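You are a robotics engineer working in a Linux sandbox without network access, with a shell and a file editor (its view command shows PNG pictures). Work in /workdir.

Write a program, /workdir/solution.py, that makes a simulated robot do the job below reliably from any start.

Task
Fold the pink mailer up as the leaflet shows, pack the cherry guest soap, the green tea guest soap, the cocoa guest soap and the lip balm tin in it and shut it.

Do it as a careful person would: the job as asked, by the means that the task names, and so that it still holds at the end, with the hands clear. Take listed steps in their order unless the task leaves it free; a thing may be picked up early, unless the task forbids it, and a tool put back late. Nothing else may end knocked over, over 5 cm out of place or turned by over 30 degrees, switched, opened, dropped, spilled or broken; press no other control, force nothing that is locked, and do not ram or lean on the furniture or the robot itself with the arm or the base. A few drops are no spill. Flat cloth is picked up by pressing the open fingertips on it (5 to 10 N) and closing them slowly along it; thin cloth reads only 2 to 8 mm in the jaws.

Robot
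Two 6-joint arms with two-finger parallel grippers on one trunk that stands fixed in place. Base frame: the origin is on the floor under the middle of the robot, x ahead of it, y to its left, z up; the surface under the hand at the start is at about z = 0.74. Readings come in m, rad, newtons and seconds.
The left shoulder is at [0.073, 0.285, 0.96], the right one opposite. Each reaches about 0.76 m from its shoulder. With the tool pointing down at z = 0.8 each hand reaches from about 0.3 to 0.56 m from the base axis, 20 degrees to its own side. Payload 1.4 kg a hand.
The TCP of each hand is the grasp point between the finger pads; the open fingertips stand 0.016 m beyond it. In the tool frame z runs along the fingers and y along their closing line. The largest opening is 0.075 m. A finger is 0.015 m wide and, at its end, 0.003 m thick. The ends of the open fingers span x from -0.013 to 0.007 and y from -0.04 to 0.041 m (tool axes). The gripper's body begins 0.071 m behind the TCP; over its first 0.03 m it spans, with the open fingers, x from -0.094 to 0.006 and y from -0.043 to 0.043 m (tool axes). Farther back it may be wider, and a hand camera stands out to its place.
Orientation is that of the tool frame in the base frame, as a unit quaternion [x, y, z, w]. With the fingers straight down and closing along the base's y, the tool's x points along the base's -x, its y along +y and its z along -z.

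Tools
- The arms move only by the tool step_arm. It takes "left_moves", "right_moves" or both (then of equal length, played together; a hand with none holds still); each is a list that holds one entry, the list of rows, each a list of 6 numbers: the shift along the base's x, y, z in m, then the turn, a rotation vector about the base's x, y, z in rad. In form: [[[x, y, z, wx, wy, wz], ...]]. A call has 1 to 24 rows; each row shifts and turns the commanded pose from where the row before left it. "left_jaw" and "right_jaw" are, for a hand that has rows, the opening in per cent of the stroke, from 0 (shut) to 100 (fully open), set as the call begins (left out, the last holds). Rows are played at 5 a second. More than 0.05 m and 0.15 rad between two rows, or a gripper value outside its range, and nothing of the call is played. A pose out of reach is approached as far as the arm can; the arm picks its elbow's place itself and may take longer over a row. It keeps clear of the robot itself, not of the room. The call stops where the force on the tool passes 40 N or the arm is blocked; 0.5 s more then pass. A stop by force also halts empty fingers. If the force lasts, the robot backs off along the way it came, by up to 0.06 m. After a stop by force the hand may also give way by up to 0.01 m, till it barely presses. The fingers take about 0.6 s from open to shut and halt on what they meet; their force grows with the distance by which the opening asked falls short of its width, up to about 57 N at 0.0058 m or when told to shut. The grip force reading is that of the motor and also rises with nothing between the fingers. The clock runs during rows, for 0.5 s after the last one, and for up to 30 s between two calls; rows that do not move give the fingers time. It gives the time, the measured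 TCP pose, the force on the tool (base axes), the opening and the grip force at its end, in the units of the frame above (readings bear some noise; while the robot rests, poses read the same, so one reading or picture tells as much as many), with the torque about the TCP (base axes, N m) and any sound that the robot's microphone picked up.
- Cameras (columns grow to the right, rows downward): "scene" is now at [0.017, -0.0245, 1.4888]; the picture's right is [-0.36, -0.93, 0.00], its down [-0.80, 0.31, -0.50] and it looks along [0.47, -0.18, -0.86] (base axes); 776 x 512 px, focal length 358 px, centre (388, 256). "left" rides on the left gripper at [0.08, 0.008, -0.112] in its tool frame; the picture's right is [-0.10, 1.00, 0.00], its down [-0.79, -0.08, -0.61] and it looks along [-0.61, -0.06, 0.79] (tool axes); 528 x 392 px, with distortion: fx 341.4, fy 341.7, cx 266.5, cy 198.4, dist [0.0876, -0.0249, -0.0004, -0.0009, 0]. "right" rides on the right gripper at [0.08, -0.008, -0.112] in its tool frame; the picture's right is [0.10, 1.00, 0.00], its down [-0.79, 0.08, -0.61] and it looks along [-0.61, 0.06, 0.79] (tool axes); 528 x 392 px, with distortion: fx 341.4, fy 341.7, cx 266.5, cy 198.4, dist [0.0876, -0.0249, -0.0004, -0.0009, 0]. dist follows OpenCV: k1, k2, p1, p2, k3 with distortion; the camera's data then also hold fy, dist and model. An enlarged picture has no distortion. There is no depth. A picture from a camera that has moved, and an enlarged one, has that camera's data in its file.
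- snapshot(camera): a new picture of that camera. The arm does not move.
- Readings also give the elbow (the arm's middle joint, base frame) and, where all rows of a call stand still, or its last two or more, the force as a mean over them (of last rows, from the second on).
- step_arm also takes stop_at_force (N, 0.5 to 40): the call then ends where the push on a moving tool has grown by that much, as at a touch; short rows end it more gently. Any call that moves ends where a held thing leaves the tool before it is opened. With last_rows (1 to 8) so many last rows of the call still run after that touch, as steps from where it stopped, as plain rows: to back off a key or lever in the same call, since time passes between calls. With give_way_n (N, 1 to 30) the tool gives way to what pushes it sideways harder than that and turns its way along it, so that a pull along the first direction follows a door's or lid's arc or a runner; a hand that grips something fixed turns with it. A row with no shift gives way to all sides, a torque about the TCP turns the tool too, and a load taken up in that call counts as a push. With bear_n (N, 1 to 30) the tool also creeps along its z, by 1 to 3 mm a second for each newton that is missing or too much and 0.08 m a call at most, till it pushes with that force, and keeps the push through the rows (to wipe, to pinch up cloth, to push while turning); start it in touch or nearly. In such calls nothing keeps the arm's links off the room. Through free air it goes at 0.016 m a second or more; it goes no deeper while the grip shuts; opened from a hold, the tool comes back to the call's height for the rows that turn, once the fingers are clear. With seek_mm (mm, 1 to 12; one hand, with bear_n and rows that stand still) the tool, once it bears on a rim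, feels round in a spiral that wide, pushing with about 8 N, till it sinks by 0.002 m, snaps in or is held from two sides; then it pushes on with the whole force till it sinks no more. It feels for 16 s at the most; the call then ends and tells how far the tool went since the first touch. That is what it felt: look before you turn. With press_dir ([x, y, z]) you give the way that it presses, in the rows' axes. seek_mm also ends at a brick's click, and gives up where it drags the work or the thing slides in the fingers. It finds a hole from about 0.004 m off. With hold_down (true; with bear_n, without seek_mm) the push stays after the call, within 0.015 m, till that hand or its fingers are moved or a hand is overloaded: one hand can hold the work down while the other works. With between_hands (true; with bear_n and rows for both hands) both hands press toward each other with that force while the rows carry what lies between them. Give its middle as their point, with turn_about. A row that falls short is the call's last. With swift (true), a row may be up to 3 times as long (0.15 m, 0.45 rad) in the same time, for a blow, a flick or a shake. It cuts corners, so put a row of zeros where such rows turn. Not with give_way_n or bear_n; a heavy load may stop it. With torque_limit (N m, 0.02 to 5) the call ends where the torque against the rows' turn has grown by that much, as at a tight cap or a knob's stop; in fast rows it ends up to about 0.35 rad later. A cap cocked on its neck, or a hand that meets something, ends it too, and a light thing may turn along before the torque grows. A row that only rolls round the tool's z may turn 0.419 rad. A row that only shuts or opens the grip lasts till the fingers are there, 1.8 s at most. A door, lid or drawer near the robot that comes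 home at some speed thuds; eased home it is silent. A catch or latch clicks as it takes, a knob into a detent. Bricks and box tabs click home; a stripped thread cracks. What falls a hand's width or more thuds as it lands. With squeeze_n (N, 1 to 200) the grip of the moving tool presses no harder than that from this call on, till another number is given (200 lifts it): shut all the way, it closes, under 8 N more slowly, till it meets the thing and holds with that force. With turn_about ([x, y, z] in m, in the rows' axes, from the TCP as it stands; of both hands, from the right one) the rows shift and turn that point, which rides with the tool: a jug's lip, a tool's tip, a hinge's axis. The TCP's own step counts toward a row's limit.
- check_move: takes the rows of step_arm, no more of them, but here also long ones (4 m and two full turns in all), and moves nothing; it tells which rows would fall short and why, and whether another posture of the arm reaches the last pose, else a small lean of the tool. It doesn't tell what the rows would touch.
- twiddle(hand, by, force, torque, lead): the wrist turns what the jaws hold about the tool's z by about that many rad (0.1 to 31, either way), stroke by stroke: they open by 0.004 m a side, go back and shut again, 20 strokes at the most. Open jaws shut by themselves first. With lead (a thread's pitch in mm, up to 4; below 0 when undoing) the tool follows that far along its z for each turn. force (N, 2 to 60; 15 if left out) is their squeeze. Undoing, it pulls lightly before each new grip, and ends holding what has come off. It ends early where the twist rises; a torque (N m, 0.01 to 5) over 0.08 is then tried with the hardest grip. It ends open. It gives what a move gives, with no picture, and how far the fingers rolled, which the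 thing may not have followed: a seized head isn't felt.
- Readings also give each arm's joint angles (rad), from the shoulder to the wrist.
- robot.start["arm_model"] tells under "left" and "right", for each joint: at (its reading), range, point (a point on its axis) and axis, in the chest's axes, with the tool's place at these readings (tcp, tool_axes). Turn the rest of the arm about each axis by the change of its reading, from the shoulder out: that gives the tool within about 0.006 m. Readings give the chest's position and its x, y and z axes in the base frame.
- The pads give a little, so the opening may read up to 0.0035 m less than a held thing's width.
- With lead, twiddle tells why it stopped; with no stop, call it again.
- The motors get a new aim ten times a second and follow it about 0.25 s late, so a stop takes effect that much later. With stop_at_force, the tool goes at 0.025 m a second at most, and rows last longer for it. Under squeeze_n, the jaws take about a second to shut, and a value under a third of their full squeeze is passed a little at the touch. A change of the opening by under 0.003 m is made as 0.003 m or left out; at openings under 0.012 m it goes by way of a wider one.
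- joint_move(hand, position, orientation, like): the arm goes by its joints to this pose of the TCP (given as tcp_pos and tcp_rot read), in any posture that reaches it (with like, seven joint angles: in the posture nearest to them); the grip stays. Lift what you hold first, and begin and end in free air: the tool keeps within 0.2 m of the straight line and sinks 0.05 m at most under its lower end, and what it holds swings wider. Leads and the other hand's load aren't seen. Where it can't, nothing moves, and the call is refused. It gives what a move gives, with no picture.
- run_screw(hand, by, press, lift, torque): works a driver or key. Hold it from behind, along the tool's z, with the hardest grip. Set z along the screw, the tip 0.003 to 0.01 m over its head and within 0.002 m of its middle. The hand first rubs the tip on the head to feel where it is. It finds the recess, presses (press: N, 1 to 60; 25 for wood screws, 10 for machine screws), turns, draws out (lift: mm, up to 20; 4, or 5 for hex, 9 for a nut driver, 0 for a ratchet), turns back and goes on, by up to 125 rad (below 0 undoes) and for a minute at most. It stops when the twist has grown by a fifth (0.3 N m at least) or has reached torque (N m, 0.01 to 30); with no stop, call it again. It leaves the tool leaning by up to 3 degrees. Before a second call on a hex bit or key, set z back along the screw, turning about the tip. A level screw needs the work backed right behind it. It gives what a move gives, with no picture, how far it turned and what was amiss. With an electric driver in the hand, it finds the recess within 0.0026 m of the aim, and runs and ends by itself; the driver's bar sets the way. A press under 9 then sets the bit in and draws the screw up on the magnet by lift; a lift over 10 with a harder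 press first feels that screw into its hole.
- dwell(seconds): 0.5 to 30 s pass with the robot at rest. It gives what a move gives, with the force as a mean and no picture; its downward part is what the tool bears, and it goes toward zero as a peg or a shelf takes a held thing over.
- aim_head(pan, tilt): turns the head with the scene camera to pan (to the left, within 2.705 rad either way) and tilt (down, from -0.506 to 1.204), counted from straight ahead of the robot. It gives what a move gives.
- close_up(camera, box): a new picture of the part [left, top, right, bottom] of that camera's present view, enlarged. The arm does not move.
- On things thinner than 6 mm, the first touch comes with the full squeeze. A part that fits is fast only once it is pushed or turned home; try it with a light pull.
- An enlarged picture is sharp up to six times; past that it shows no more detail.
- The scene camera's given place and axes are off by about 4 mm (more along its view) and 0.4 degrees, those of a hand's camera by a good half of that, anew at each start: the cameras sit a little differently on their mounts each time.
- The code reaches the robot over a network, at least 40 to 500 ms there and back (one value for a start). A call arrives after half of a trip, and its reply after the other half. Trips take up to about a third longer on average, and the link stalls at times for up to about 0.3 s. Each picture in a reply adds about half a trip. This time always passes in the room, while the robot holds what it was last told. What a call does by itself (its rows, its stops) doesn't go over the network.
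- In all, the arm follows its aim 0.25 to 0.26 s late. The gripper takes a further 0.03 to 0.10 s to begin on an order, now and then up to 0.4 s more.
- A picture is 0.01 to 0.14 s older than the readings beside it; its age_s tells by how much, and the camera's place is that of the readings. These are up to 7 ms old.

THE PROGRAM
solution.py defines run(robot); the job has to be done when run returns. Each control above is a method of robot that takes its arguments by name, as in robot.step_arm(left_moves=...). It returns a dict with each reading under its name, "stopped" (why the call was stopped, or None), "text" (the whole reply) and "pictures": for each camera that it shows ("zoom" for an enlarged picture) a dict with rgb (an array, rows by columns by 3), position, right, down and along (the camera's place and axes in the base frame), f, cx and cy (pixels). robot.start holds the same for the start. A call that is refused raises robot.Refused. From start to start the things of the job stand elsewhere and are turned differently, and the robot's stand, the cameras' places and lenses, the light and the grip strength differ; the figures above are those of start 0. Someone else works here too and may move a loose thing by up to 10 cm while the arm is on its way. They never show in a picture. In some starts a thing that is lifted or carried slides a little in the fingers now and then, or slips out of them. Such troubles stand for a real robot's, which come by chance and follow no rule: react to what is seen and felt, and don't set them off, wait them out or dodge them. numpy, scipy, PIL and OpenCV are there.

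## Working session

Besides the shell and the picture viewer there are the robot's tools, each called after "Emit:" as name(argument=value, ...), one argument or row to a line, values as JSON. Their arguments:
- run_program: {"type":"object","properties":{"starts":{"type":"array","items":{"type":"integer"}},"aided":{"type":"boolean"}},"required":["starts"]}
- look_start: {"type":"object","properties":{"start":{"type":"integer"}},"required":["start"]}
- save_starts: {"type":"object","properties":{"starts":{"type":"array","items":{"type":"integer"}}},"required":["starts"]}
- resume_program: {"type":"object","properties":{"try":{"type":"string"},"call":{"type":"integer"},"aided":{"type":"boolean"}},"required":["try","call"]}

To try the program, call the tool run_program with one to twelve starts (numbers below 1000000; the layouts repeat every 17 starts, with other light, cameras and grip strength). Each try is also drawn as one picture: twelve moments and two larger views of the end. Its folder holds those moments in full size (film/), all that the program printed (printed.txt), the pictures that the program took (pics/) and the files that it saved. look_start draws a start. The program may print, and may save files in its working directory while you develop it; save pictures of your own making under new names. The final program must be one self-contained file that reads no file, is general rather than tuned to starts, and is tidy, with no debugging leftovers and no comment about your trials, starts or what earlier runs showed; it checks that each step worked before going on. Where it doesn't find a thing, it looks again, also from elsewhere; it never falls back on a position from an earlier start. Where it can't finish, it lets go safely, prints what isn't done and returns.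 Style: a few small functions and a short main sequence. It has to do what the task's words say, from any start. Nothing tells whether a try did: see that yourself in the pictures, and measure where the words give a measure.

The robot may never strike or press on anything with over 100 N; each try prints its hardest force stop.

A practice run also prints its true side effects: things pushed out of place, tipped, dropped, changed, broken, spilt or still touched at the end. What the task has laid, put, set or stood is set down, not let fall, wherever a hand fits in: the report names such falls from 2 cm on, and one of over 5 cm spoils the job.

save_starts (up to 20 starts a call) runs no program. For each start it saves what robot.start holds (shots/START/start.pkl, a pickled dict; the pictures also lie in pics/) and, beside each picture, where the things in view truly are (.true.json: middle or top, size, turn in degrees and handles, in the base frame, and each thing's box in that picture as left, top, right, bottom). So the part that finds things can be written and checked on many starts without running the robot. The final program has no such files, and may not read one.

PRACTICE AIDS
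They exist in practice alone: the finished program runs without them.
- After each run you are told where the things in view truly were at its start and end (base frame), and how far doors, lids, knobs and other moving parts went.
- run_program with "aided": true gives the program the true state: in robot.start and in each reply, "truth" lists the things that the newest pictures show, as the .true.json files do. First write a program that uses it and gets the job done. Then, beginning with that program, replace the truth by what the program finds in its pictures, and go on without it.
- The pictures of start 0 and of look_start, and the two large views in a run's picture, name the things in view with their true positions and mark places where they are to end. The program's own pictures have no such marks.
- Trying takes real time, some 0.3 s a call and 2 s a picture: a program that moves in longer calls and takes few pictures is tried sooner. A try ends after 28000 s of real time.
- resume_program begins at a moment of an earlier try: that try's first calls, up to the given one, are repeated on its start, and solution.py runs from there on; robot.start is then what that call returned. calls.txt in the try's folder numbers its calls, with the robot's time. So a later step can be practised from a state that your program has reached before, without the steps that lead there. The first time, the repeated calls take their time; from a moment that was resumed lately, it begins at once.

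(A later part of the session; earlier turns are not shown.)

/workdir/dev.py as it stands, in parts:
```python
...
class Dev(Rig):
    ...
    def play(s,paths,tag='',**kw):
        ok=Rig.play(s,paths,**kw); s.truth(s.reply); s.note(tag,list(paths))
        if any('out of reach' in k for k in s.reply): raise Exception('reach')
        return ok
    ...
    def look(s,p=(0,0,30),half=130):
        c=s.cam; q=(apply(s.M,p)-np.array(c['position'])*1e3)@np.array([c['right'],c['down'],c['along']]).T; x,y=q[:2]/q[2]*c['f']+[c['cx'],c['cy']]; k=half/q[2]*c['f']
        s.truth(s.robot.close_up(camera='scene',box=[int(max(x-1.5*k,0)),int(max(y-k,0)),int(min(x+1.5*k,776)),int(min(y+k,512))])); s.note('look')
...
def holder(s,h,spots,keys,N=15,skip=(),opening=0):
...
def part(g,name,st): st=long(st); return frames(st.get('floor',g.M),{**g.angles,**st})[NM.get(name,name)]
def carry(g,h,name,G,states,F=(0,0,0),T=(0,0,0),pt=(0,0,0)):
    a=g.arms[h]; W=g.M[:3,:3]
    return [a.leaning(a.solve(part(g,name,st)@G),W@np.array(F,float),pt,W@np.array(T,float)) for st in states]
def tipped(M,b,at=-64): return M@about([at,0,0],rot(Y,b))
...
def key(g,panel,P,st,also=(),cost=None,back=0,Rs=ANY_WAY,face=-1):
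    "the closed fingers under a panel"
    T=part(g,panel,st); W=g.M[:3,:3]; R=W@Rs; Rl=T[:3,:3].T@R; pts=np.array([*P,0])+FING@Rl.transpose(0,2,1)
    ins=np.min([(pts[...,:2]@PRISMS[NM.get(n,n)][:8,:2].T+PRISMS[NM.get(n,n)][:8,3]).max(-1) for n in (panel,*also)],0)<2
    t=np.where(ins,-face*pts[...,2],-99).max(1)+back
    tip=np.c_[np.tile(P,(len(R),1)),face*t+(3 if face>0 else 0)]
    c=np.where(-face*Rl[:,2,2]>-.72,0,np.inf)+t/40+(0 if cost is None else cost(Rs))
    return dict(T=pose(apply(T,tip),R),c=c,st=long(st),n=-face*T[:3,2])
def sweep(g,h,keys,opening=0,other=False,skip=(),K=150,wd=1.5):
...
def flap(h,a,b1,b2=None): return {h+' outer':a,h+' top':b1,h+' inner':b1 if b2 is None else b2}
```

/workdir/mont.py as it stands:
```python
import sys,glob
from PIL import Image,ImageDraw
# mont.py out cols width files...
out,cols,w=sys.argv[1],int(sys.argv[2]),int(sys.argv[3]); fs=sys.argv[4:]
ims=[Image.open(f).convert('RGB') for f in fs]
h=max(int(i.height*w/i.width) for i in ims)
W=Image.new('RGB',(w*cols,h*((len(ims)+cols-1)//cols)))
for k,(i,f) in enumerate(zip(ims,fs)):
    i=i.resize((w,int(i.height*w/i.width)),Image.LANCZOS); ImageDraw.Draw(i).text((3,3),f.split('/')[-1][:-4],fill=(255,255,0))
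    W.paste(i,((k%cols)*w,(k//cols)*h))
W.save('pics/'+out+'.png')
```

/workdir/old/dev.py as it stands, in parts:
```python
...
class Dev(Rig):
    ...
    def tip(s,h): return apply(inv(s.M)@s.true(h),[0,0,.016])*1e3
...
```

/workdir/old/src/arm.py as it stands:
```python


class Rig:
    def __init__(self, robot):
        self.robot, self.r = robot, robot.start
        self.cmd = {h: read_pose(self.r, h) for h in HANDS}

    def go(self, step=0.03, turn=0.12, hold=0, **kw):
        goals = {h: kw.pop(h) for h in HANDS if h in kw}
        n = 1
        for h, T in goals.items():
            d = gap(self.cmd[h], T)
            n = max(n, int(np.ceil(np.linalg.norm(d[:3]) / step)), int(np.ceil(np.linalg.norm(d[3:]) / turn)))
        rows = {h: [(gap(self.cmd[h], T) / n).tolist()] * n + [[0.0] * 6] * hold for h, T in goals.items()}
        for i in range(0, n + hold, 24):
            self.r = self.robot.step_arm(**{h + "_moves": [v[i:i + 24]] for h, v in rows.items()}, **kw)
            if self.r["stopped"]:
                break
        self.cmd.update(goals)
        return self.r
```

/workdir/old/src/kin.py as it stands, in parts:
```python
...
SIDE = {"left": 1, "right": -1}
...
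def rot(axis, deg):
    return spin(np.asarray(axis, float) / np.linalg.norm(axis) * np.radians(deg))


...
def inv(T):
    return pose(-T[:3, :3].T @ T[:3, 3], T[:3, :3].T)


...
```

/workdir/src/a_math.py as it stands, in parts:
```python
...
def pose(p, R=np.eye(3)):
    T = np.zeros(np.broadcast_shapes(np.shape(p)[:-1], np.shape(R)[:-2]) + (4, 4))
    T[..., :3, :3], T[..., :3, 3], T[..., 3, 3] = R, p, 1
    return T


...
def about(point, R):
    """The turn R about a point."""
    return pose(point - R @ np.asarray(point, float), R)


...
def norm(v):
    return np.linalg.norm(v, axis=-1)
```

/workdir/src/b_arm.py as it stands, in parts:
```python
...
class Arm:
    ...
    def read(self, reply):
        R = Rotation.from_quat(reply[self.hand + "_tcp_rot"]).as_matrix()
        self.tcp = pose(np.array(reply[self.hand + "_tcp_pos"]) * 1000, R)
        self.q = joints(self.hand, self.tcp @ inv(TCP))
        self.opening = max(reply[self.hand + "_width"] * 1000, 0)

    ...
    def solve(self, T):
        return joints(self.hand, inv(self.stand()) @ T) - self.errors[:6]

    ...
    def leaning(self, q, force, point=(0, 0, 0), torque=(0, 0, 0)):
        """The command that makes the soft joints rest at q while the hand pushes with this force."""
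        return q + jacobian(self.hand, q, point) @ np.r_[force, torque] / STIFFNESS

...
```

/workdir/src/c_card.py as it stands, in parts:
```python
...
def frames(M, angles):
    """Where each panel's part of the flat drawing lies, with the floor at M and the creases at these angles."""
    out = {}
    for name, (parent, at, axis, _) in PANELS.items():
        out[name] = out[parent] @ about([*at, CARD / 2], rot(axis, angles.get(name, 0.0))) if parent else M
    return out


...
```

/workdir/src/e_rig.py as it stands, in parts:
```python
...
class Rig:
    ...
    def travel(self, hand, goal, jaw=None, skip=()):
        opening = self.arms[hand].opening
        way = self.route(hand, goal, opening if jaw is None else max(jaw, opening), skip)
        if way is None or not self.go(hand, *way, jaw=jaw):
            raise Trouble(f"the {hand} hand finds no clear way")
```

```bash
cd /workdir; cat solution.py; echo ------; cat runs/059_start14/log.txt | tail -40; cat last.sh; ls runs/059_start14 runs/059_start14/pics start0/pics; cat runs/044*/solution.py; echo -----; cat runs/046*/solution.py; echo ----; cat runs/057*/solution.py
```

```text
exec(open('/workdir/dev.py').read())
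def run(robot):
    g=Dev(robot,14,('058_start14',53)); h='left'; o='right'; arm=g.arms[o]; s=SIDE[o]; g.frozen=1
    G=inv(part(g,'F',{}))@g.arms[h].tip()
    g.go(h,*carry(g,h,'F',G,[{'F':90}],F=[0,0,-8]),tag='press')
    for end in ('back',):
        n=f'{o} {end} ear'; ks=ear_keys(g,o,end); qs,c=sweep(g,o,ks,other=True)
        T=arm.tip(qs[0]); pre=arm.solve(T@pose([0,0,-35]))
        g.travel(o,pre,jaw=0); g.go(o,qs[0])
        for q,k in zip(qs[2:],ks[2:]): g.go(o,arm.leaning(q,k['n']*2),step=20)
        g.look((0,-80,50),130)
        g.go(o,arm.solve(pose([0,0,45])@arm.tip()@pose([0,0,-25])),tag='off'); g.snap()
    park(g,o)
    g.look((0,-80,50),130)
------
54 press l[-64.9  40.2  32.8] P[ 0.5 -0.6 -9.8] w2.4/59  M([0.403, -0.099, 0.741], -108.0, 0)
   sweep right cost 2.8 0.5s 
       lean 50 to 100 x-176 [ 34.8 136.2  34.7  12.6 213.1] 
       lean 50 to 100 x-176 [ 34.7 128.8  39.1  10.4 204.2] 
       lean 50 to 100 x-176 [ 34.6 107.8  38.4  16.3 188.1] 
       lean 50 to 100 x-176 [ 34.4  90.9  36.8  17.4 166.3] 
       lean 60 to 100 x-175 [ 24.3  88.9  27.1  17.6 145.6] 
       lean 70 to 100 x-173 [ 14.3 100.4  13.1   9.3 137. ]
55  r[  86.8 -176.6   45. ] P[-0.3  0.2  0.9] 
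56  r[  87.3 -149.7   27.4] P[-0.4  0.7  0.2] 
57  r[  46.9 -144.1   20.7] P[-1.   1.1  0.3] rbe=36.4
58  r[  25.7 -130.3   19.6] P[-0.5  1.4  0.3] rbe=55.1
59  r[  24.1 -107.8   31.4] P[0.3 2.8 0.4] rbe=80.2 B=48.7
60  r[ 27.3 -88.3  35.1] P[1.6 3.5 0.5] rbe=103.3 B=41.9
61 look  
62 off r[  30.7 -110.5   85.5] P[ 0.8  0.  -0.3] rbe=51.5
63 snap  
64  r[   9.9 -244.2  176.4] P[-0.4 -0.3 -0.5] B=45.7
65 look  
d=$(ls -d runs/* | sort | tail -1); echo $d; cat $d/log.txt; f=$(ls $d/pics/*zoom*.png 2>/dev/null | grep -v /000_); [ -n "$f" ] && python3 mont.py m ${1:-2} ${2:-600} $f
runs/059_start14:
calls.txt
film
film.png
log.txt
pics
printed.txt
solution.py
states.pkl

runs/059_start14/pics:
073_zoom.json
073_zoom.png
082_zoom.json
082_zoom.png
085_scene.json
085_scene.png
087_zoom.json
087_zoom.png

start0/pics:
000_left.json
000_left.png
000_right.json
000_right.png
000_scene.json
000_scene.png
exec(open('/workdir/dev.py').read())
def run(robot):
    g=Dev(robot,14); h='left'; o='right'; arm=g.arms[h]; N=17
    k=Walk(g,h,(-127,50),(-1,0),tool(-90),w=75); E=k.E; W=g.M[:3,:3]
    def at(b,f,D,gam,lam,w): 
        pt=np.array([0,np.sign(k.L[1])*w/2,-D]); return k.q(swung(E,b,f),k.ori(0,gam,lam),pt),pt
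    keys=[(k.q(E,k.ori(7,0,9),k.L),k.w,{}),(k.q(E,k.ori(0,30,38),k.L),k.w,{}),(k.q(E+[42,0,18],k.ori(7,0,1),k.L),k.w,{}),(at(45,8,30,0,35,30)[0],30,{}),(at(30,8,30,0,35,75)[0],75,{})]
    P,H=g.holder(o,[(u,v,abs(v-E[1])/40) for u in (95,) for v in (0,10,20,30,40,50)],keys,N=N)
    hq=g.hold(o,P,H,N=N)
    enter(k,hq,N); g.frozen=1
    def sw(b,f,D,gam,lam,w,R,**kw):
        q,pt=at(b,f,D,gam,lam,w); F=rot(Y,b)@[R,0,1.3]; return arm.leaning(q,W@F,pt)
    g.go(h,sw(8,3,8,25,40,75,3),sw(16,5,12,15,40,75,3),step=15,tag='b16')
    g.go(h,sw(30,8,25,0,40,75,2),step=20,tag='b30')
    g.look((-60,30,80),120)
    g.go(h,sw(42,8,32,0,38,25,1),jaw=25,step=20,tag='b42')
    g.go(h,sw(42,8,32,0,40,3,0),jaw=0,rest=2,tag='grip')
    g.look((0,0,80),190)
-----
exec(open('/workdir/dev.py').read())
def run(robot):
    g=Dev(robot,14,('044_start14',9)); h='left'; o='right'; arm=g.arms[h]; g.M=pose([412,-109,740],rot(Z,-19)); g.frozen=1
    k=Walk(g,h,(-127,54),(-1,0),tool(-90),w=75); E=k.E; W=g.M[:3,:3]
    def at(b,f,D,gam,lam,w): 
        pt=np.array([0,np.sign(k.L[1])*w/2,-D]); return k.q(swung(E,b,f),k.ori(0,gam,lam),pt),pt
    def sw(b,f,D,gam,lam,w,R,**kw):
        q,pt=at(b,f,D,gam,lam,w); F=rot(Y,b)@[R,0,1.3]; return arm.leaning(q,W@F,pt)
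    g.go(h,sw(8,3,8,25,40,75,3),sw(16,5,12,25,40,75,3),sw(30,8,25,25,40,75,2),step=20,tag='b30')
    g.go(h,sw(44,8,38,25,38,25,1),jaw=25,step=20,tag='b42')
    g.go(h,sw(44,8,38,25,38,3,0),jaw=0,rest=2,tag='grip')
    G=inv(part(g,'F',{'floor':g.M@about([64,0,1.5],rot(Y,g.angles['back']))}))@arm.tip(); print(G,file=g.log)
    leave(g,o,60); park(g,o)
    g.M=pose([400,-105,740],rot(Z,-19))
    g.go(h,*carry(g,h,'F',G,[{'floor':g.M@about([64,0,1.5],rot(Y,b)),'F':f} for b,f in ((25,35),(8,60))],F=[0,0,-1],T=[0,200,0]),*carry(g,h,'F',G,[{'F':f} for f in (80,95,108)],F=[0,0,-4],T=[0,250,0]),tag='fold')
    g.look((0,0,60),190)
    g.go(h,*carry(g,h,'F',G,[{'F':85}],F=[0,0,-1]),tag='relax')
    g.frozen=0; g.truth(g.reply); g.note()
    G=inv(part(g,'F',{}))@arm.tip(); print(G,file=g.log)
    pickle.dump(G,open('/workdir/G.pkl','wb'))
----
exec(open('/workdir/dev.py').read())
def run(robot):
    g=Dev(robot,14,('056_start14',27)); h='left'; o='right'; arm=g.arms[h]; M0=pose([412,-109,740],rot(Z,-19)); g.frozen=1
    G=pickle.load(open('/workdir/G.pkl','rb')); pt=apply(inv(G),[-64,40,1.5])
    up=lambda b,f:{'floor':g.M@about([64,0,1.5],rot(Y,b)),'F':f,'B':b}
    g.M=M0@pose([-108,0,0]); solids=g.solids
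    def sw(b,P,Mf=0,fmax=10,H=0):
        fs=np.arange(fmax,-100,-3); q=np.array(carry(g,h,'F',G,[up(b,f) for f in fs],F=[H,0,-P],pt=pt,T=[0,Mf,0])); m=g.room(h,q,3,long(up(b,0)),['front'])
        i=np.argmax((m[:,0]>10)&(b+fs<=115)); print(b,fs[i],m[i],file=g.log); return q[i]
    g.go(h,sw(143,8,-150,H=1),tag='b143',rest=1)
    g.go(h,sw(125,2),sw(110,2,0,-25),tag='b110'); g.go(h,sw(90,2,0,-22),sw(70,2,0,-18),tag='b70')
    for b,f,u in ((55,-10,-80),(40,5,-50),(25,30,-20),(8,60,-10)):
        g.M=M0@pose([u,0,0]); q=carry(g,h,'F',G,[up(b,f)],F=[0,0,-2],T=[0,50,0]); print(g.room(h,q[0],3),file=g.log); g.go(h,*q)
    g.go(h,*carry(g,h,'F',G,[{'F':f} for f in (80,90)],F=[0,0,-3],T=[0,150,0]),tag='fold')
    g.frozen=0; g.truth(g.reply); g.look((0,0,90),190)
    G=inv(part(g,'F',{}))@arm.tip(); print(G,file=g.log)
```

View /workdir/start0/pics/000_scene.png

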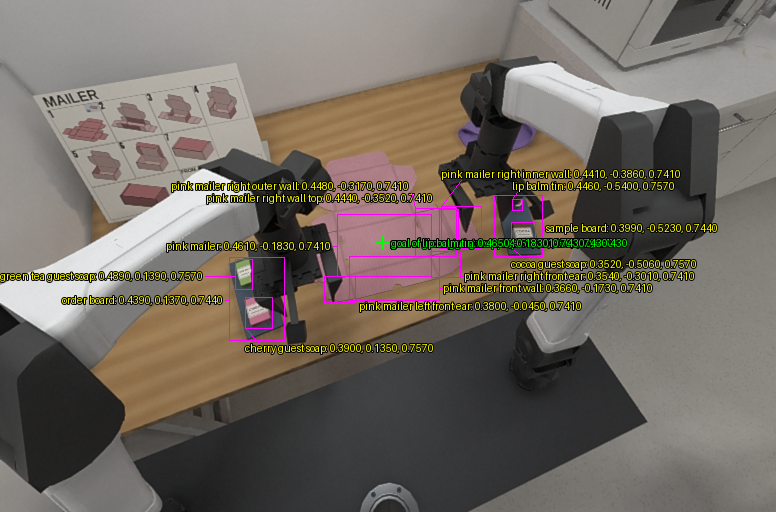

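```bash
cd /workdir; sh last.sh 3 520 >/dev/null; ls pics | head -30
```

```text
all0.png
all1.png
all2.png
m.png
rect.png
```

View /workdir/pics/m.png

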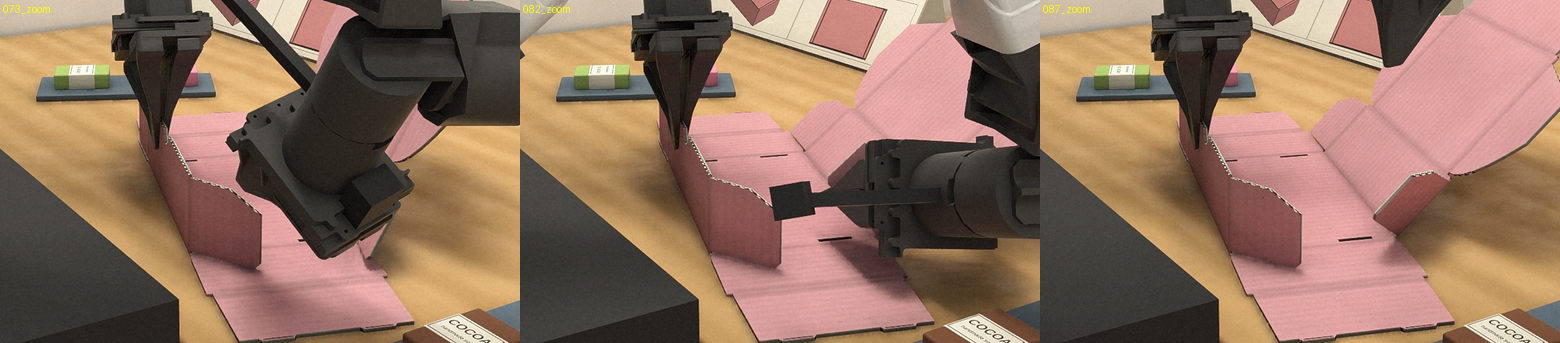

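```bash
cd /workdir
cat > solution.py <<'E'
exec(open('/workdir/dev.py').read())
def run(robot):
    g=Dev(robot,14,('059_start14',65)); h='left'; o='right'; arm=g.arms[o]; s=SIDE[o]; g.frozen=1
    G=inv(part(g,'F',{}))@g.arms[h].tip()
    up={'floor':tipped(g.M,15,64),'F':62}
    g.go(h,*carry(g,h,'F',G,[{'F':70},up]),tag='tip')
    n='ri'; P=(-42,s*215); al=('ro','rt')
    cost=lambda R:np.array([abs(r[0,1]) for r in R])*1.5
    ks=[key(g,n,P,up,al,cost,back=10),key(g,n,P,{'F':62,**flap(o,14,0)},al,cost)]+[key(g,n,(-42,s*v),{'F':F,**flap(o,a,3)},al,cost) for a,v,F in ((35,212,62),(55,208,65),(75,205,80))]
    qs,c=sweep(g,o,ks,other=True,skip=('rfe','rbe'))
    T=arm.tip(qs[0]); d=T[:3,2]*[1,1,0]; d/=norm(d); pre=arm.solve(pose(-d*35+8*Z)@T)
    g.angles['floor']=up['floor']; M=g.M
    g.travel(o,pre,jaw=0); del g.angles['floor']; g.go(o,qs[0]); g.look((0,-120,50),150)
    g.play({h:carry(g,h,'F',G,[{'F':62}],F=[0,0,-9]),o:[arm.leaning(qs[1],ks[1]['n']*1.5)]},step=10,tag='down')
    for q,k in zip(qs[2:],ks[2:]):
        g.play({h:carry(g,h,'F',G,[{'F':k['st']['front']}],F=-k['n']@g.M[:3,:3]*[1,1,0]*1.5+[0,0,-9]),o:[arm.leaning(q,k['n']*1.5)]},step=15,tag='up')
    g.look((0,-80,50),150)
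E
```

```text
(no output)
```

Emit:
resume_program(
  try="runs/059_start14",
  call=65,
  aided=true,
)

```text
start 14: the program crashed; ended at 91 s after 1 calls; force stops 0; side effects: mailer front is still touched; picture: runs/060_start14/film.png
truly, at the start (base frame, m): pink mailer middle [0.412, -0.109, 0.741], turned -109.0 degrees; cherry guest soap middle [0.509, 0.232, 0.757], turned 64.0 degrees; pink mailer inside top [0.416, -0.11, 0.743], turned -109.0 degrees; green tea guest soap middle [0.419, 0.276, 0.757], turned 64.0 degrees; cocoa guest soap middle [0.371, -0.4, 0.757], turned -90.0 degrees; lip balm tin middle [0.471, -0.4, 0.757], turned -90.0 degrees; pink mailer right outer wall middle [0.367, -0.236, 0.741], turned to 0.0 degrees (shut 90.0, open 0.0); pink mailer right wall top middle [0.356, -0.269, 0.741], turned to 0.0 degrees (shut 90.0, open 0.0); pink mailer right inner wall middle [0.344, -0.302, 0.741], turned to 0.0 degrees (shut 90.0, open 0.0); pink mailer right back ear middle [0.458, -0.261, 0.741], turned to 0.0 degrees (shut 90.0, open 0.0); pink mailer right front ear middle [0.28, -0.199, 0.741], turned to -0.0 degrees (shut 90.0, open 0.0); sample board middle [0.421, -0.4, 0.744], turned -90.0 degrees; pink mailer back wall middle [0.502, -0.14, 0.741], turned to -0.0 degrees (shut 90.0, open 0.0); pink mailer front wall middle [0.322, -0.077, 0.741], turned to 0.0 degrees (shut 90.0, open 0.0); pink mailer right lid wing middle [0.554, -0.281, 0.741], turned to 0.0 degrees (shut 90.0, open 0.0); pink mailer left front ear middle [0.365, 0.044, 0.741], turned to -0.0 degrees (shut 90.0, open 0.0)
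truly, at the end (base frame, m): pink mailer middle [0.404, -0.101, 0.755], turned -108.0 degrees; cherry guest soap middle [0.509, 0.232, 0.757], turned 64.0 degrees; pink mailer inside top [0.408, -0.103, 0.756], turned -108.0 degrees; green tea guest soap middle [0.419, 0.276, 0.757], turned 64.0 degrees; cocoa guest soap middle [0.371, -0.4, 0.757], turned -90.0 degrees; lip balm tin middle [0.471, -0.4, 0.757], turned -90.0 degrees; pink mailer front wall middle [0.338, -0.08, 0.798], turned to 65.5 degrees (shut 90.0, open 0.0); pink mailer left front ear middle [0.378, 0.042, 0.798], turned to -0.0 degrees (shut 90.0, open 0.0); pink mailer left outer wall middle [0.446, 0.027, 0.756], turned to 0.1 degrees (shut 90.0, open 0.0); pink mailer left wall top middle [0.457, 0.06, 0.756], turned to -0.0 degrees (shut 90.0, open 0.0); pink mailer right front ear middle [0.319, -0.2, 0.801], turned to 45.4 degrees (shut 90.0, open 0.0); pink mailer back wall middle [0.488, -0.129, 0.761], turned to 46.4 degrees (shut 90.0, open 0.0); pink mailer left inner wall middle [0.468, 0.092, 0.757], turned to -0.0 degrees (shut 90.0, open 0.0); pink mailer right inner wall middle [0.34, -0.295, 0.755], turned to -0.0 degrees (shut 90.0, open 0.0); pink mailer left back ear middle [0.527, -0.007, 0.761], turned to 0.2 degrees (shut 90.0, open 0.0); pink mailer right wall top middle [0.351, -0.263, 0.755], turned to -0.0 degrees (shut 90.0, open 0.0)
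truly, parts that move: pink mailer right outer wall turns from 90 (shut) to 0 (open) degrees: 0 at the start, 0 to 0 on the way, 0 at the end; pink mailer right wall top turns from 90 (shut) to 0 (open) degrees: 0 at the start, 0 to 0 on the way, -0 at the end; pink mailer right inner wall turns from 90 (shut) to 0 (open) degrees: 0 at the start, 0 to 0 on the way, -0 at the end; pink mailer right back ear turns from 90 (shut) to 0 (open) degrees: 0 at the start, 0 to 103.4 on the way, 51.5 at the end; pink mailer right front ear turns from 90 (shut) to 0 (open) degrees: -0 at the start, -0 to 45.6 on the way, 45.4 at the end; pink mailer back wall turns from 90 (shut) to 0 (open) degrees: -0 at the start, -0 to 62.9 on the way, 46.4 at the end; pink mailer front wall turns from 90 (shut) to 0 (open) degrees: 0 at the start, 0 to 90.4 on the way, 65.5 at the end; pink mailer right lid wing turns from 90 (shut) to 0 (open) degrees: 0 at the start, 0 to 1.4 on the way, 1.4 at the end
Traceback (most recent call last):
  File "solution.py", line 13, in run
    g.travel(o,pre,jaw=0); del g.angles['floor']; g.go(o,qs[0]); g.look((0,-120,50),150)
    ~~~~~~~~^^^^^^^^^^^^^
  File "/workdir/src/e_rig.py", line 113, in travel
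    raise Trouble(f"the {hand} hand finds no clear way")
<run_path>.Trouble: the right hand finds no clear way
```

```bash
cd /workdir; sh last.sh 2 700
```

```text
runs/060_start14
66 tip l[-68.2  39.5  59.6] P[-1.5  1.   3.3] w2.4/59 F=65.5 B=46.4 M([0.404, -0.101, 0.755], -108.0, 11)
   sweep right cost 27.9 0.4s 
       lean 30 to -20 x-79 [20.6  8.1  8.4  2.2 38.5] 
       lean 60 to 80 x-177 [ 24.8  30.4  19.5  10.8 246.6] 
       lean 40 to 100 x170 [ 45.6  27.1  72.3   9.  200.1] 
       lean 50 to 100 x173 [ 35.5  43.7  88.6  12.1 161.5] 
       lean 50 to 100 x-176 [ 34.3  43.1 112.4  17.7 126. ]
```

View /workdir/pics/m.png

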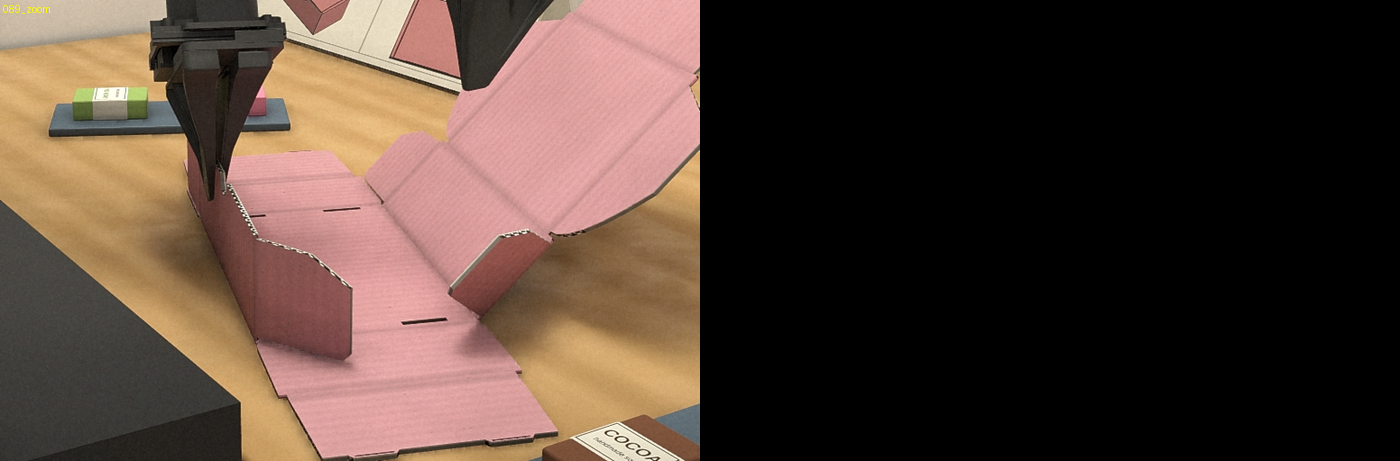

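```bash
cd /workdir; sed -i "s/up={'floor':tipped(g.M,15,64),'F':62}/up={'floor':g.M@about([0,237,0],rot(X,-8)),'F':62}/" solution.py; cat solution.py | head -6
```

```text
exec(open('/workdir/dev.py').read())
def run(robot):
    g=Dev(robot,14,('059_start14',65)); h='left'; o='right'; arm=g.arms[o]; s=SIDE[o]; g.frozen=1
    G=inv(part(g,'F',{}))@g.arms[h].tip()
    up={'floor':g.M@about([0,237,0],rot(X,-8)),'F':62}
    g.go(h,*carry(g,h,'F',G,[{'F':70},up]),tag='tip')
```

Emit:
resume_program(
  try="runs/059_start14",
  call=65,
  aided=true,
)

```text
start 14: the program crashed; ended at 96 s after 2 calls; force stops 0; side effects: mailer front is still touched; picture: runs/061_start14/film.png
truly, at the start (base frame, m): pink mailer middle [0.412, -0.109, 0.741], turned -109.0 degrees; cherry guest soap middle [0.509, 0.232, 0.757], turned 64.0 degrees; pink mailer inside top [0.416, -0.11, 0.743], turned -109.0 degrees; green tea guest soap middle [0.419, 0.276, 0.757], turned 64.0 degrees; cocoa guest soap middle [0.371, -0.4, 0.757], turned -90.0 degrees; lip balm tin middle [0.471, -0.4, 0.757], turned -90.0 degrees; pink mailer right outer wall middle [0.367, -0.236, 0.741], turned to 0.0 degrees (shut 90.0, open 0.0); pink mailer right wall top middle [0.356, -0.269, 0.741], turned to 0.0 degrees (shut 90.0, open 0.0); pink mailer right inner wall middle [0.344, -0.302, 0.741], turned to 0.0 degrees (shut 90.0, open 0.0); pink mailer right back ear middle [0.458, -0.261, 0.741], turned to 0.0 degrees (shut 90.0, open 0.0); pink mailer right front ear middle [0.28, -0.199, 0.741], turned to -0.0 degrees (shut 90.0, open 0.0); sample board middle [0.421, -0.4, 0.744], turned -90.0 degrees; pink mailer back wall middle [0.502, -0.14, 0.741],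 turned to -0.0 degrees (shut 90.0, open 0.0); pink mailer front wall middle [0.322, -0.077, 0.741], turned to 0.0 degrees (shut 90.0, open 0.0); pink mailer right lid wing middle [0.554, -0.281, 0.741], turned to 0.0 degrees (shut 90.0, open 0.0); pink mailer left front ear middle [0.365, 0.044, 0.741], turned to -0.0 degrees (shut 90.0, open 0.0)
truly, at the end (base frame, m): pink mailer middle [0.402, -0.097, 0.762], turned -109.0 degrees; cherry guest soap middle [0.509, 0.232, 0.757], turned 64.0 degrees; pink mailer inside top [0.406, -0.099, 0.763], turned -109.0 degrees; green tea guest soap middle [0.419, 0.276, 0.757], turned 64.0 degrees; cocoa guest soap middle [0.371, -0.4, 0.757], turned -90.0 degrees; lip balm tin middle [0.471, -0.4, 0.757], turned -90.0 degrees; pink mailer front wall middle [0.329, -0.069, 0.795], turned to 57.1 degrees (shut 90.0, open 0.0); pink mailer right inner wall middle [0.336, -0.29, 0.783], turned to -0.0 degrees (shut 90.0, open 0.0); pink mailer left front ear middle [0.372, 0.052, 0.782], turned to 0.6 degrees (shut 90.0, open 0.0); pink mailer right wall top middle [0.347, -0.257, 0.779], turned to -0.0 degrees (shut 90.0, open 0.0); pink mailer left outer wall middle [0.446, 0.03, 0.749], turned to 2.0 degrees (shut 90.0, open 0.0); pink mailer right outer wall middle [0.358, -0.224, 0.776], turned to 0.0 degrees (shut 90.0, open 0.0); sample board middle [0.421, -0.4, 0.744], turned -90.0 degrees; pink mailer right front ear middle [0.308, -0.187, 0.816], turned to 45.4 degrees (shut 90.0, open 0.0); pink mailer left wall top middle [0.457, 0.062, 0.747], turned to 1.8 degrees (shut 90.0, open 0.0); pink mailer right back ear middle [0.433, -0.229, 0.805], turned to 51.4 degrees (shut 90.0, open 0.0)
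truly, parts that move: pink mailer right outer wall turns from 90 (shut) to 0 (open) degrees: 0 at the start, 0 to 0 on the way, 0 at the end; pink mailer right wall top turns from 90 (shut) to 0 (open) degrees: 0 at the start, 0 to 0 on the way, -0 at the end; pink mailer right inner wall turns from 90 (shut) to 0 (open) degrees: 0 at the start, 0 to 0 on the way, -0 at the end; pink mailer right back ear turns from 90 (shut) to 0 (open) degrees: 0 at the start, 0 to 51.4 on the way, 51.4 at the end; pink mailer right front ear turns from 90 (shut) to 0 (open) degrees: -0 at the start, -0 to 45.6 on the way, 45.4 at the end; pink mailer back wall turns from 90 (shut) to 0 (open) degrees: -0 at the start, -0 to 46.2 on the way, 46.2 at the end; pink mailer front wall turns from 90 (shut) to 0 (open) degrees: 0 at the start, 0 to 90.3 on the way, 57.1 at the end; pink mailer right lid wing turns from 90 (shut) to 0 (open) degrees: 0 at the start, 0 to 0 on the way, 0 at the end
Traceback (most recent call last):
  File "solution.py", line 13, in run
    g.travel(o,pre,jaw=0); del g.angles['floor']; g.go(o,qs[0]); g.look((0,-120,50),150)
    ~~~~~~~~^^^^^^^^^^^^^
  File "/workdir/src/e_rig.py", line 112, in travel
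    if way is None or not self.go(hand, *way, jaw=jaw):
                          ~~~~~~~^^^^^^^^^^^^^^^^^^^^^
  File "/workdir/src/e_rig.py", line 73, in go
    return self.play({hand: path or [self.arms[hand].aim]}, **options)
           ~~~~~~~~~^^^^^^^^^^^^^^^^^^^^^^^^^^^^^^^^^^^^^^^^^^^^^^^^^^
  File "<string>", line 52, in play
Exception: reach
```

```bash
cd /workdir; sh last.sh 3 520
```

```text
runs/061_start14
66 tip l[-79.6  46.8  52.5] P[-1.5  0.1  2.7] w2.4/59 F=57 lfe=0.6 lo=2 lt=1.9 B=46.2 li=1.6 M([0.402, -0.098, 0.762], -109.0, 8)
   sweep right cost 7.6 0.3s 
       lean 70 to 80 x179 [ 16.3  27.   28.1  14.  255.8] 
       lean 60 to 80 x-177 [ 24.8  30.4  19.5  10.8 258.1] 
       lean 40 to 100 x170 [ 45.6  27.1  72.3   9.  224.5] 
       lean 50 to 100 x173 [ 35.5  43.7  88.6  12.1 189.3] 
       lean 50 to 100 x-176 [ 34.3  43.1 112.4  17.7 155.6]
67  r[ -27.8 -249.8   43. ] P[0. 0. 0.]  M([0.402, -0.097, 0.762], -109.0, 8) [right hand out of reach, approached as far as the arm can: row 20 (row 20: the arm would meet the robot's body; short by 0.003 m and 0.035 rad)]
```

View /workdir/pics/m.png

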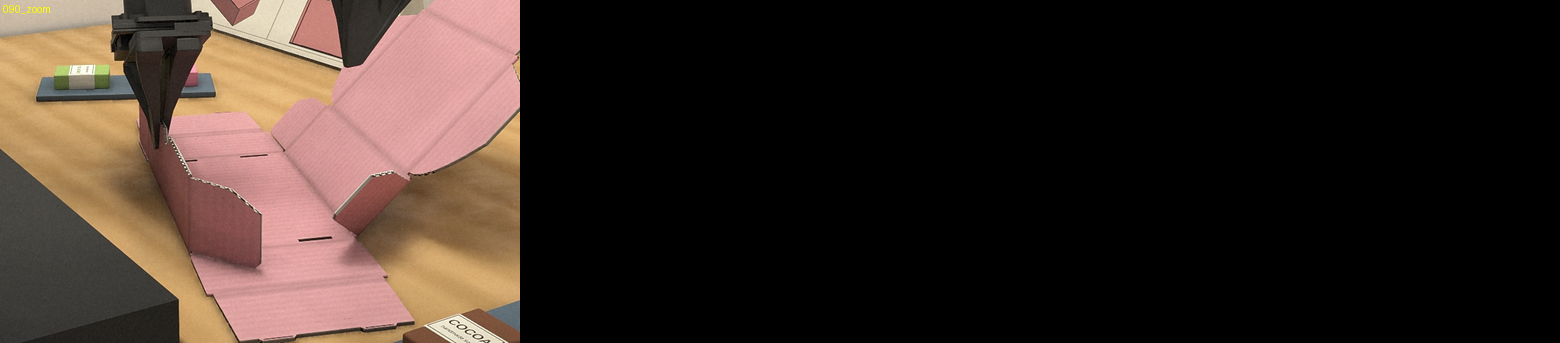

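```bash
cd /workdir; cat >> dev.py <<'E'
def moved(k,d): return dict(k,T=pose(np.array(d,float))@k['T'])
E
cat > solution.py <<'E'
exec(open('/workdir/dev.py').read())
def run(robot):
    g=Dev(robot,14,('061_start14',66)); h='left'; o='right'; arm=g.arms[o]; s=SIDE[o]; g.frozen=1
    up={'floor':g.M@about([0,237,0],rot(X,-8)),'F':62}
    g0=pickle.load(open('/workdir/runs/059_start14/states.pkl','rb'))[65]; a0=copy.copy(g.arms[h]); a0.__dict__.update(g0[0][h])
    G=inv(frames(g0[1],g0[3])['front'])@a0.tip(); pickle.dump(G,open('/workdir/G2.pkl','wb'))
    n='ri'; P=(-42,s*215); al=('ro','rt')
    cost=lambda R:abs(R[:,0,1])*1.5
    k0=key(g,n,P,up,al,cost,back=6)
    ks=[moved(k0,g.M[:3,:3]@[0,s*38,0]),k0,key(g,n,P,{'F':62,**flap(o,14,0)},al,cost)]+[key(g,n,(-42,s*v),{'F':F,**flap(o,a,3)},al,cost) for a,v,F in ((35,212,62),(55,208,65),(75,205,80))]
    qs,c=sweep(g,o,ks,other=True,skip=('rfe','rbe'))
    g.angles['floor']=up['floor']
    g.travel(o,qs[0],jaw=0); del g.angles['floor']; g.go(o,qs[1]); g.look((0,-120,50),150)
    g.play({h:carry(g,h,'F',G,[{'F':62}],F=[0,0,-9]),o:[arm.leaning(qs[2],ks[2]['n']*1.5)]},step=10,tag='down')
    for q,k in zip(qs[3:],ks[3:]):
        g.play({h:carry(g,h,'F',G,[{'F':k['st']['front']}],F=-k['n']@g.M[:3,:3]*[1,1,0]*1.5+[0,0,-9]),o:[arm.leaning(q,k['n']*1.5)]},step=15,tag='up')
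    g.look((0,-80,50),150)
E
```

```text
(no output)
```

Emit:
resume_program(
  try="runs/061_start14",
  call=66,
  aided=true,
)

```text
start 14: the program crashed; ended at 97 s after 1 calls; force stops 0; side effects: mailer front is still touched; picture: runs/062_start14/film.png
truly, at the start (base frame, m): pink mailer middle [0.412, -0.109, 0.741], turned -109.0 degrees; cherry guest soap middle [0.509, 0.232, 0.757], turned 64.0 degrees; pink mailer inside top [0.416, -0.11, 0.743], turned -109.0 degrees; green tea guest soap middle [0.419, 0.276, 0.757], turned 64.0 degrees; cocoa guest soap middle [0.371, -0.4, 0.757], turned -90.0 degrees; lip balm tin middle [0.471, -0.4, 0.757], turned -90.0 degrees; pink mailer right outer wall middle [0.367, -0.236, 0.741], turned to 0.0 degrees (shut 90.0, open 0.0); pink mailer right wall top middle [0.356, -0.269, 0.741], turned to 0.0 degrees (shut 90.0, open 0.0); pink mailer right inner wall middle [0.344, -0.302, 0.741], turned to 0.0 degrees (shut 90.0, open 0.0); pink mailer right back ear middle [0.458, -0.261, 0.741], turned to 0.0 degrees (shut 90.0, open 0.0); pink mailer right front ear middle [0.28, -0.199, 0.741], turned to -0.0 degrees (shut 90.0, open 0.0); sample board middle [0.421, -0.4, 0.744], turned -90.0 degrees; pink mailer back wall middle [0.502, -0.14, 0.741], turned to -0.0 degrees (shut 90.0, open 0.0); pink mailer front wall middle [0.322, -0.077, 0.741], turned to 0.0 degrees (shut 90.0, open 0.0); pink mailer right lid wing middle [0.554, -0.281, 0.741], turned to 0.0 degrees (shut 90.0, open 0.0); pink mailer left front ear middle [0.365, 0.044, 0.741], turned to -0.0 degrees (shut 90.0, open 0.0)
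truly, at the end (base frame, m): pink mailer middle [0.402, -0.097, 0.762], turned -109.0 degrees; cherry guest soap middle [0.509, 0.232, 0.757], turned 64.0 degrees; pink mailer inside top [0.406, -0.099, 0.763], turned -109.0 degrees; green tea guest soap middle [0.419, 0.276, 0.757], turned 64.0 degrees; cocoa guest soap middle [0.371, -0.4, 0.757], turned -90.0 degrees; lip balm tin middle [0.471, -0.4, 0.757], turned -90.0 degrees; pink mailer front wall middle [0.329, -0.069, 0.795], turned to 57.1 degrees (shut 90.0, open 0.0); pink mailer right inner wall middle [0.335, -0.29, 0.777], turned to -1.6 degrees (shut 90.0, open 0.0); pink mailer left front ear middle [0.372, 0.052, 0.782], turned to 0.6 degrees (shut 90.0, open 0.0); pink mailer right wall top middle [0.346, -0.257, 0.777], turned to -1.6 degrees (shut 90.0, open 0.0); pink mailer right outer wall middle [0.358, -0.224, 0.774], turned to -2.0 degrees (shut 90.0, open 0.0); pink mailer left outer wall middle [0.446, 0.03, 0.749], turned to 2.0 degrees (shut 90.0, open 0.0); pink mailer right front ear middle [0.308, -0.187, 0.816], turned to 45.4 degrees (shut 90.0, open 0.0); pink mailer left wall top middle [0.457, 0.062, 0.747], turned to 1.8 degrees (shut 90.0, open 0.0); sample board middle [0.421, -0.4, 0.744], turned -90.0 degrees; pink mailer right back ear middle [0.432, -0.229, 0.804], turned to 51.4 degrees (shut 90.0, open 0.0)
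truly, parts that move: pink mailer right outer wall turns from 90 (shut) to 0 (open) degrees: 0 at the start, -2 to 0 on the way, -2 at the end; pink mailer right wall top turns from 90 (shut) to 0 (open) degrees: 0 at the start, -1.6 to 0 on the way, -1.6 at the end; pink mailer right inner wall turns from 90 (shut) to 0 (open) degrees: 0 at the start, -1.6 to 0 on the way, -1.6 at the end; pink mailer right back ear turns from 90 (shut) to 0 (open) degrees: 0 at the start, 0 to 51.4 on the way, 51.4 at the end; pink mailer right front ear turns from 90 (shut) to 0 (open) degrees: -0 at the start, -0 to 45.6 on the way, 45.4 at the end; pink mailer back wall turns from 90 (shut) to 0 (open) degrees: -0 at the start, -0 to 46.2 on the way, 46.2 at the end; pink mailer front wall turns from 90 (shut) to 0 (open) degrees: 0 at the start, 0 to 90.3 on the way, 57.1 at the end; pink mailer right lid wing turns from 90 (shut) to 0 (open) degrees: 0 at the start, 0 to 0 on the way, 0 at the end
Traceback (most recent call last):
  File "solution.py", line 13, in run
    g.travel(o,qs[0],jaw=0); del g.angles['floor']; g.go(o,qs[1]); g.look((0,-120,50),150)
    ~~~~~~~~^^^^^^^^^^^^^^^
  File "/workdir/src/e_rig.py", line 112, in travel
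    if way is None or not self.go(hand, *way, jaw=jaw):
                          ~~~~~~~^^^^^^^^^^^^^^^^^^^^^
  File "/workdir/src/e_rig.py", line 73, in go
    return self.play({hand: path or [self.arms[hand].aim]}, **options)
           ~~~~~~~~~^^^^^^^^^^^^^^^^^^^^^^^^^^^^^^^^^^^^^^^^^^^^^^^^^^
  File "<string>", line 52, in play
Exception: reach
```

```bash
cd /workdir; sh last.sh 3 520
```

```text
runs/062_start14
   sweep right cost 10.1 0.4s 
       lean 70 to 80 x179 [ 20.3  20.4  32.   37.1 287.6] 
       lean 70 to 80 x179 [ 16.2  23.3  32.   13.2 253.7] 
       lean 60 to 80 x-177 [ 24.8  30.4  19.5  10.8 258.1] 
       lean 40 to 100 x170 [ 45.6  27.1  72.3   9.  224.5] 
       lean 50 to 100 x173 [ 35.5  43.7  88.6  12.1 189.3] 
       lean 50 to 100 x-176 [ 34.3  43.1 112.4  17.7 155.6]
67  r[ -43.2 -239.5   35.7] P[0. 0. 0.] ri=-1.6 rt=-1.6 ro=-2 M([0.402, -0.097, 0.762], -109.0, 8) [right hand out of reach, approached as far as the arm can: row 22 (row 22: the arm would meet the robot's body; short by 0.006 m and 0.105 rad)]
```

View /workdir/pics/m.png

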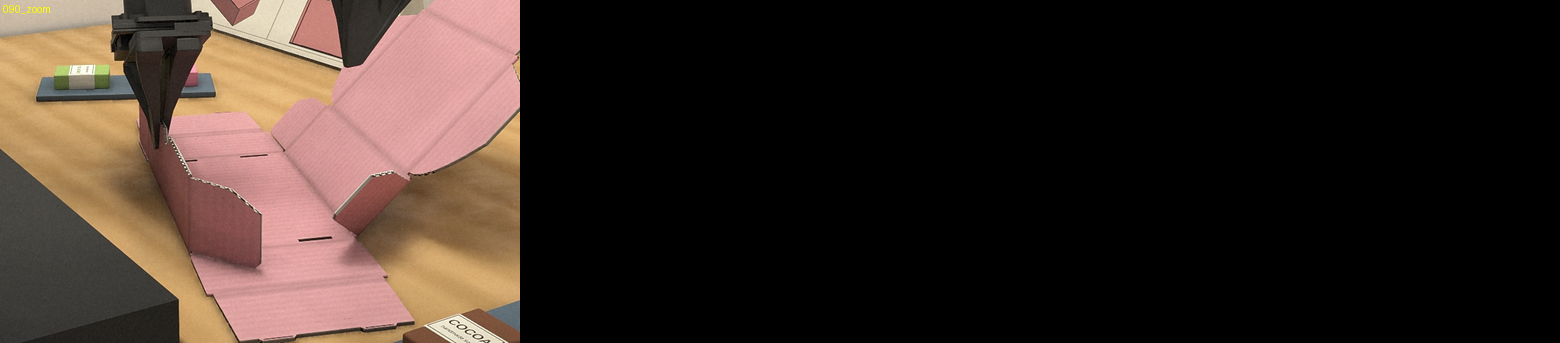

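```bash
cd /workdir; cat fitcol2.py; ls runs/*/probe.pkl; for d in $(ls runs/*/probe.pkl); do echo $d; cat $(dirname $d)/solution.py | head -40; done | tail -60; python3 mont.py m 3 520 shots/3/pics/000_scene.png shots/1/pics/000_scene.png shots/14/pics/000_scene.png shots/5/pics/000_scene.png shots/9/pics/000_scene.png shots/12/pics/000_scene.png
```

```text
exec(open('fitcol.py').read().split("d=dist(S[:,1:5]); print('init'")[0])
A,B,J=A[K],B[K],J[K]
def run(S0,label):
    S0=np.array(S0,float); fr=S0[:,0].astype(int); n=len(S0); P=S0[:,1:5].copy()
    RA,pA,RB,pB=A[:,fr][...,:3,:3],A[:,fr][...,:3,3]*1e3,B[:,fr][...,:3,:3],B[:,fr][...,:3,3]*1e3
    def ev(x):
        P=x.reshape(n,4); a=np.einsum('nsij,sj->nsi',RA,P[:,:3])+pA; b=np.einsum('nsij,sj->nsi',RB,P[:,:3])+pB
        V=a[:,:,None]-b[:,None]; L=np.linalg.norm(V,axis=-1); D=(L-P[:,3][:,None]-P[:,3]).reshape(len(a),-1); k=D.argmin(1); i,j=k//n,k%n; m=np.arange(len(a))
        u=V[m,i,j]/L[m,i,j][:,None]; G=np.zeros((len(a),n,4)); G[m,i,:3]+=np.einsum('ni,nij->nj',u,RA[m,i]); G[m,j,:3]-=np.einsum('ni,nij->nj',u,RB[m,j]); G[m,i,3]-=1; G[m,j,3]-=1
        return D[m,k],G.reshape(len(a),-1),i,j
    x0=P.ravel()
    r=least_squares(lambda x:np.r_[ev(x)[0],(x-x0)/10],x0,lambda x:np.vstack([ev(x)[1],np.eye(4*n)/10]),loss='soft_l1',f_scale=2,max_nfev=80)
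    d,_,i,j=ev(r.x); print(label,np.percentile(d,[0,2,10,50,90,98,100])); print('  ',np.c_[fr,r.x.reshape(n,4),np.bincount(np.r_[i,j],minlength=n)].round().astype(int).tolist()); return d,i,j
arm=[(1,-50,0,0,42),(1,-35,0,-35,40),(1,0,0,-75,48),(2,0,0,-55,42),(2,0,0,-110,42),(0,-44,0,-115,42),(0,-44,0,-160,42)]
body=[(0,x,y,-85,28) for x in(-15,-73) for y in(-25,25)]
fin=[(0,0,0,10,14),(0,-12,0,-22,25)]+[(0,x,y,-58,25) for x in(-12,-45,-80) for y in(-10,10)]
cam=[(0,80,0,-115,30),(0,35,0,-120,20)]
if __name__=='__main__':
  run(arm,'arm');run(arm+body,'arm body');run(arm+body+cam,'arm body cam');run(arm+body+fin,'arm body fin');run(arm+body+fin+cam,'all')
runs/010_start14/probe.pkl
runs/011_start14/probe.pkl
            jaw=100*(i%3==2)
            g.go(**{h:A,o:home[o],h+'_jaw':jaw,o+'_jaw':jaw},step=.045,turn=.14)
            if any('hand out' in k for k in g.r) or g.r['stopped']: g.cmd={k:read_pose(g.r,k) for k in HANDS}; continue
            n=0
            for k in range(400):
                E=rnd(o,A[:3,3]-[.15,.08,.06],A[:3,3]+[.15,.08,.12]); B=E.copy(); B[1,3]=-s*.36; B[0,3]=rng.uniform(.3,.45)
                if not(clear(o,home[o],B) and clear(o,B,E)): continue
                t=robot.check_move(**{o+'_moves':[[gap(home[o],B).tolist(),gap(B,E).tolist()]]})['text']
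                out.append((h,read_pose(g.r,h),A,jaw,B,E,t)); n+=1
                if n==18: break
    g.go(**home)
    body=[]
    for k in range(150):
        h=HANDS[k%2]; s=SIDE[h]
        while 1:
            B=rnd(h,[.33,min(0,s*.3),.76],[.4,max(0,s*.3),.9]); E=B.copy(); E[0,3]-=.2
            if clear(h,home[h],B): break
        body.append((h,B,E,robot.check_move(**{h+'_moves':[[gap(home[h],B).tolist(),gap(B,E).tolist()]]})['text']))
    pickle.dump((out,body),open('probe.pkl','wb'))
runs/011_start14/probe.pkl
exec(open('/workdir/dev.py').read())
import re
def run(robot):
    g=Dev(robot,14,('007_start14',1)); rng=np.random.default_rng(4); out=[]
    def rnd(h,lo,hi):
        while 1:
            R=tool(rng.uniform(-170,170),rng.uniform(0,55),-SIDE[h]*45+rng.normal(0,70)); T=pose(rng.uniform(lo,hi),R)
            if margin(h,T)>.1 and apply(T,[.08,0,-.112])[0]>.2 and apply(T,-TCP)[0]>.17: return T
    def clear(h,A,B): return all(margin(h,shifted(A,gap(A,B)*s))>.03 and apply(shifted(A,gap(A,B)*s),[.08,0,-.112])[0]>.19 for s in np.linspace(0,1,10))
    home={h:pose([.36,.42*SIDE[h],.92],DOWN) for h in HANDS}
    def fine(o,B,E,t):
        m=re.search(r'row 2: the arm would meet.*?short by ([\d.]+)',t)
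        if not m: return E,t
        u=E[:3,3]-B[:3,3]; u/=np.linalg.norm(u); S=E.copy(); S[:3,3]-=u*(float(m[1])+.01)
        t2=robot.check_move(**{o+'_moves':[[gap(home[o],B).tolist(),gap(B,S).tolist()]+[list(u*.003)+[0,0,0]]*22]})['text']
        m=re.search(r'\(row (\d+): the arm would meet',t2)
        if not m or int(m[1])<3: return E,'?'+t+t2
        S[:3,3]+=u*.003*(int(m[1])-2.5)
        return S,'body; short by 0.0 m and 0.0 | %s'%m[1]
    for h,o in (HANDS,HANDS[::-1]):
        g.go(**home,left_jaw=0,right_jaw=0); s=SIDE[h]
        for i in range(30):
            while 1:
                A=rnd(h,[.28,-.08,.82],[.48,.08,.87])
                if clear(h,g.cmd[h],A): break
            jaw=100*(i%3==2)
            g.go(**{h:A,o:home[o],h+'_jaw':jaw,o+'_jaw':jaw},step=.045,turn=.14)
            if any('hand out' in k for k in g.r) or g.r['stopped']: g.cmd={k:read_pose(g.r,k) for k in HANDS}; continue
            n=0
            for k in range(400):
                E=rnd(o,A[:3,3]-[.15,.08,.06],A[:3,3]+[.15,.08,.12]); B=E.copy(); B[1,3]=-s*.36; B[0,3]=rng.uniform(.3,.45)
                if not(clear(o,home[o],B) and clear(o,B,E)): continue
                t=robot.check_move(**{o+'_moves':[[gap(home[o],B).tolist(),gap(B,E).tolist()]]})['text']
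                E,t=fine(o,B,E,t); out.append((h,read_pose(g.r,h),A,jaw,B,E,t)); n+=1
                if n==18: break
    g.go(**home)
    body=[]
    for k in range(150):
        h=HANDS[k%2]; s=SIDE[h]
        while 1:
```

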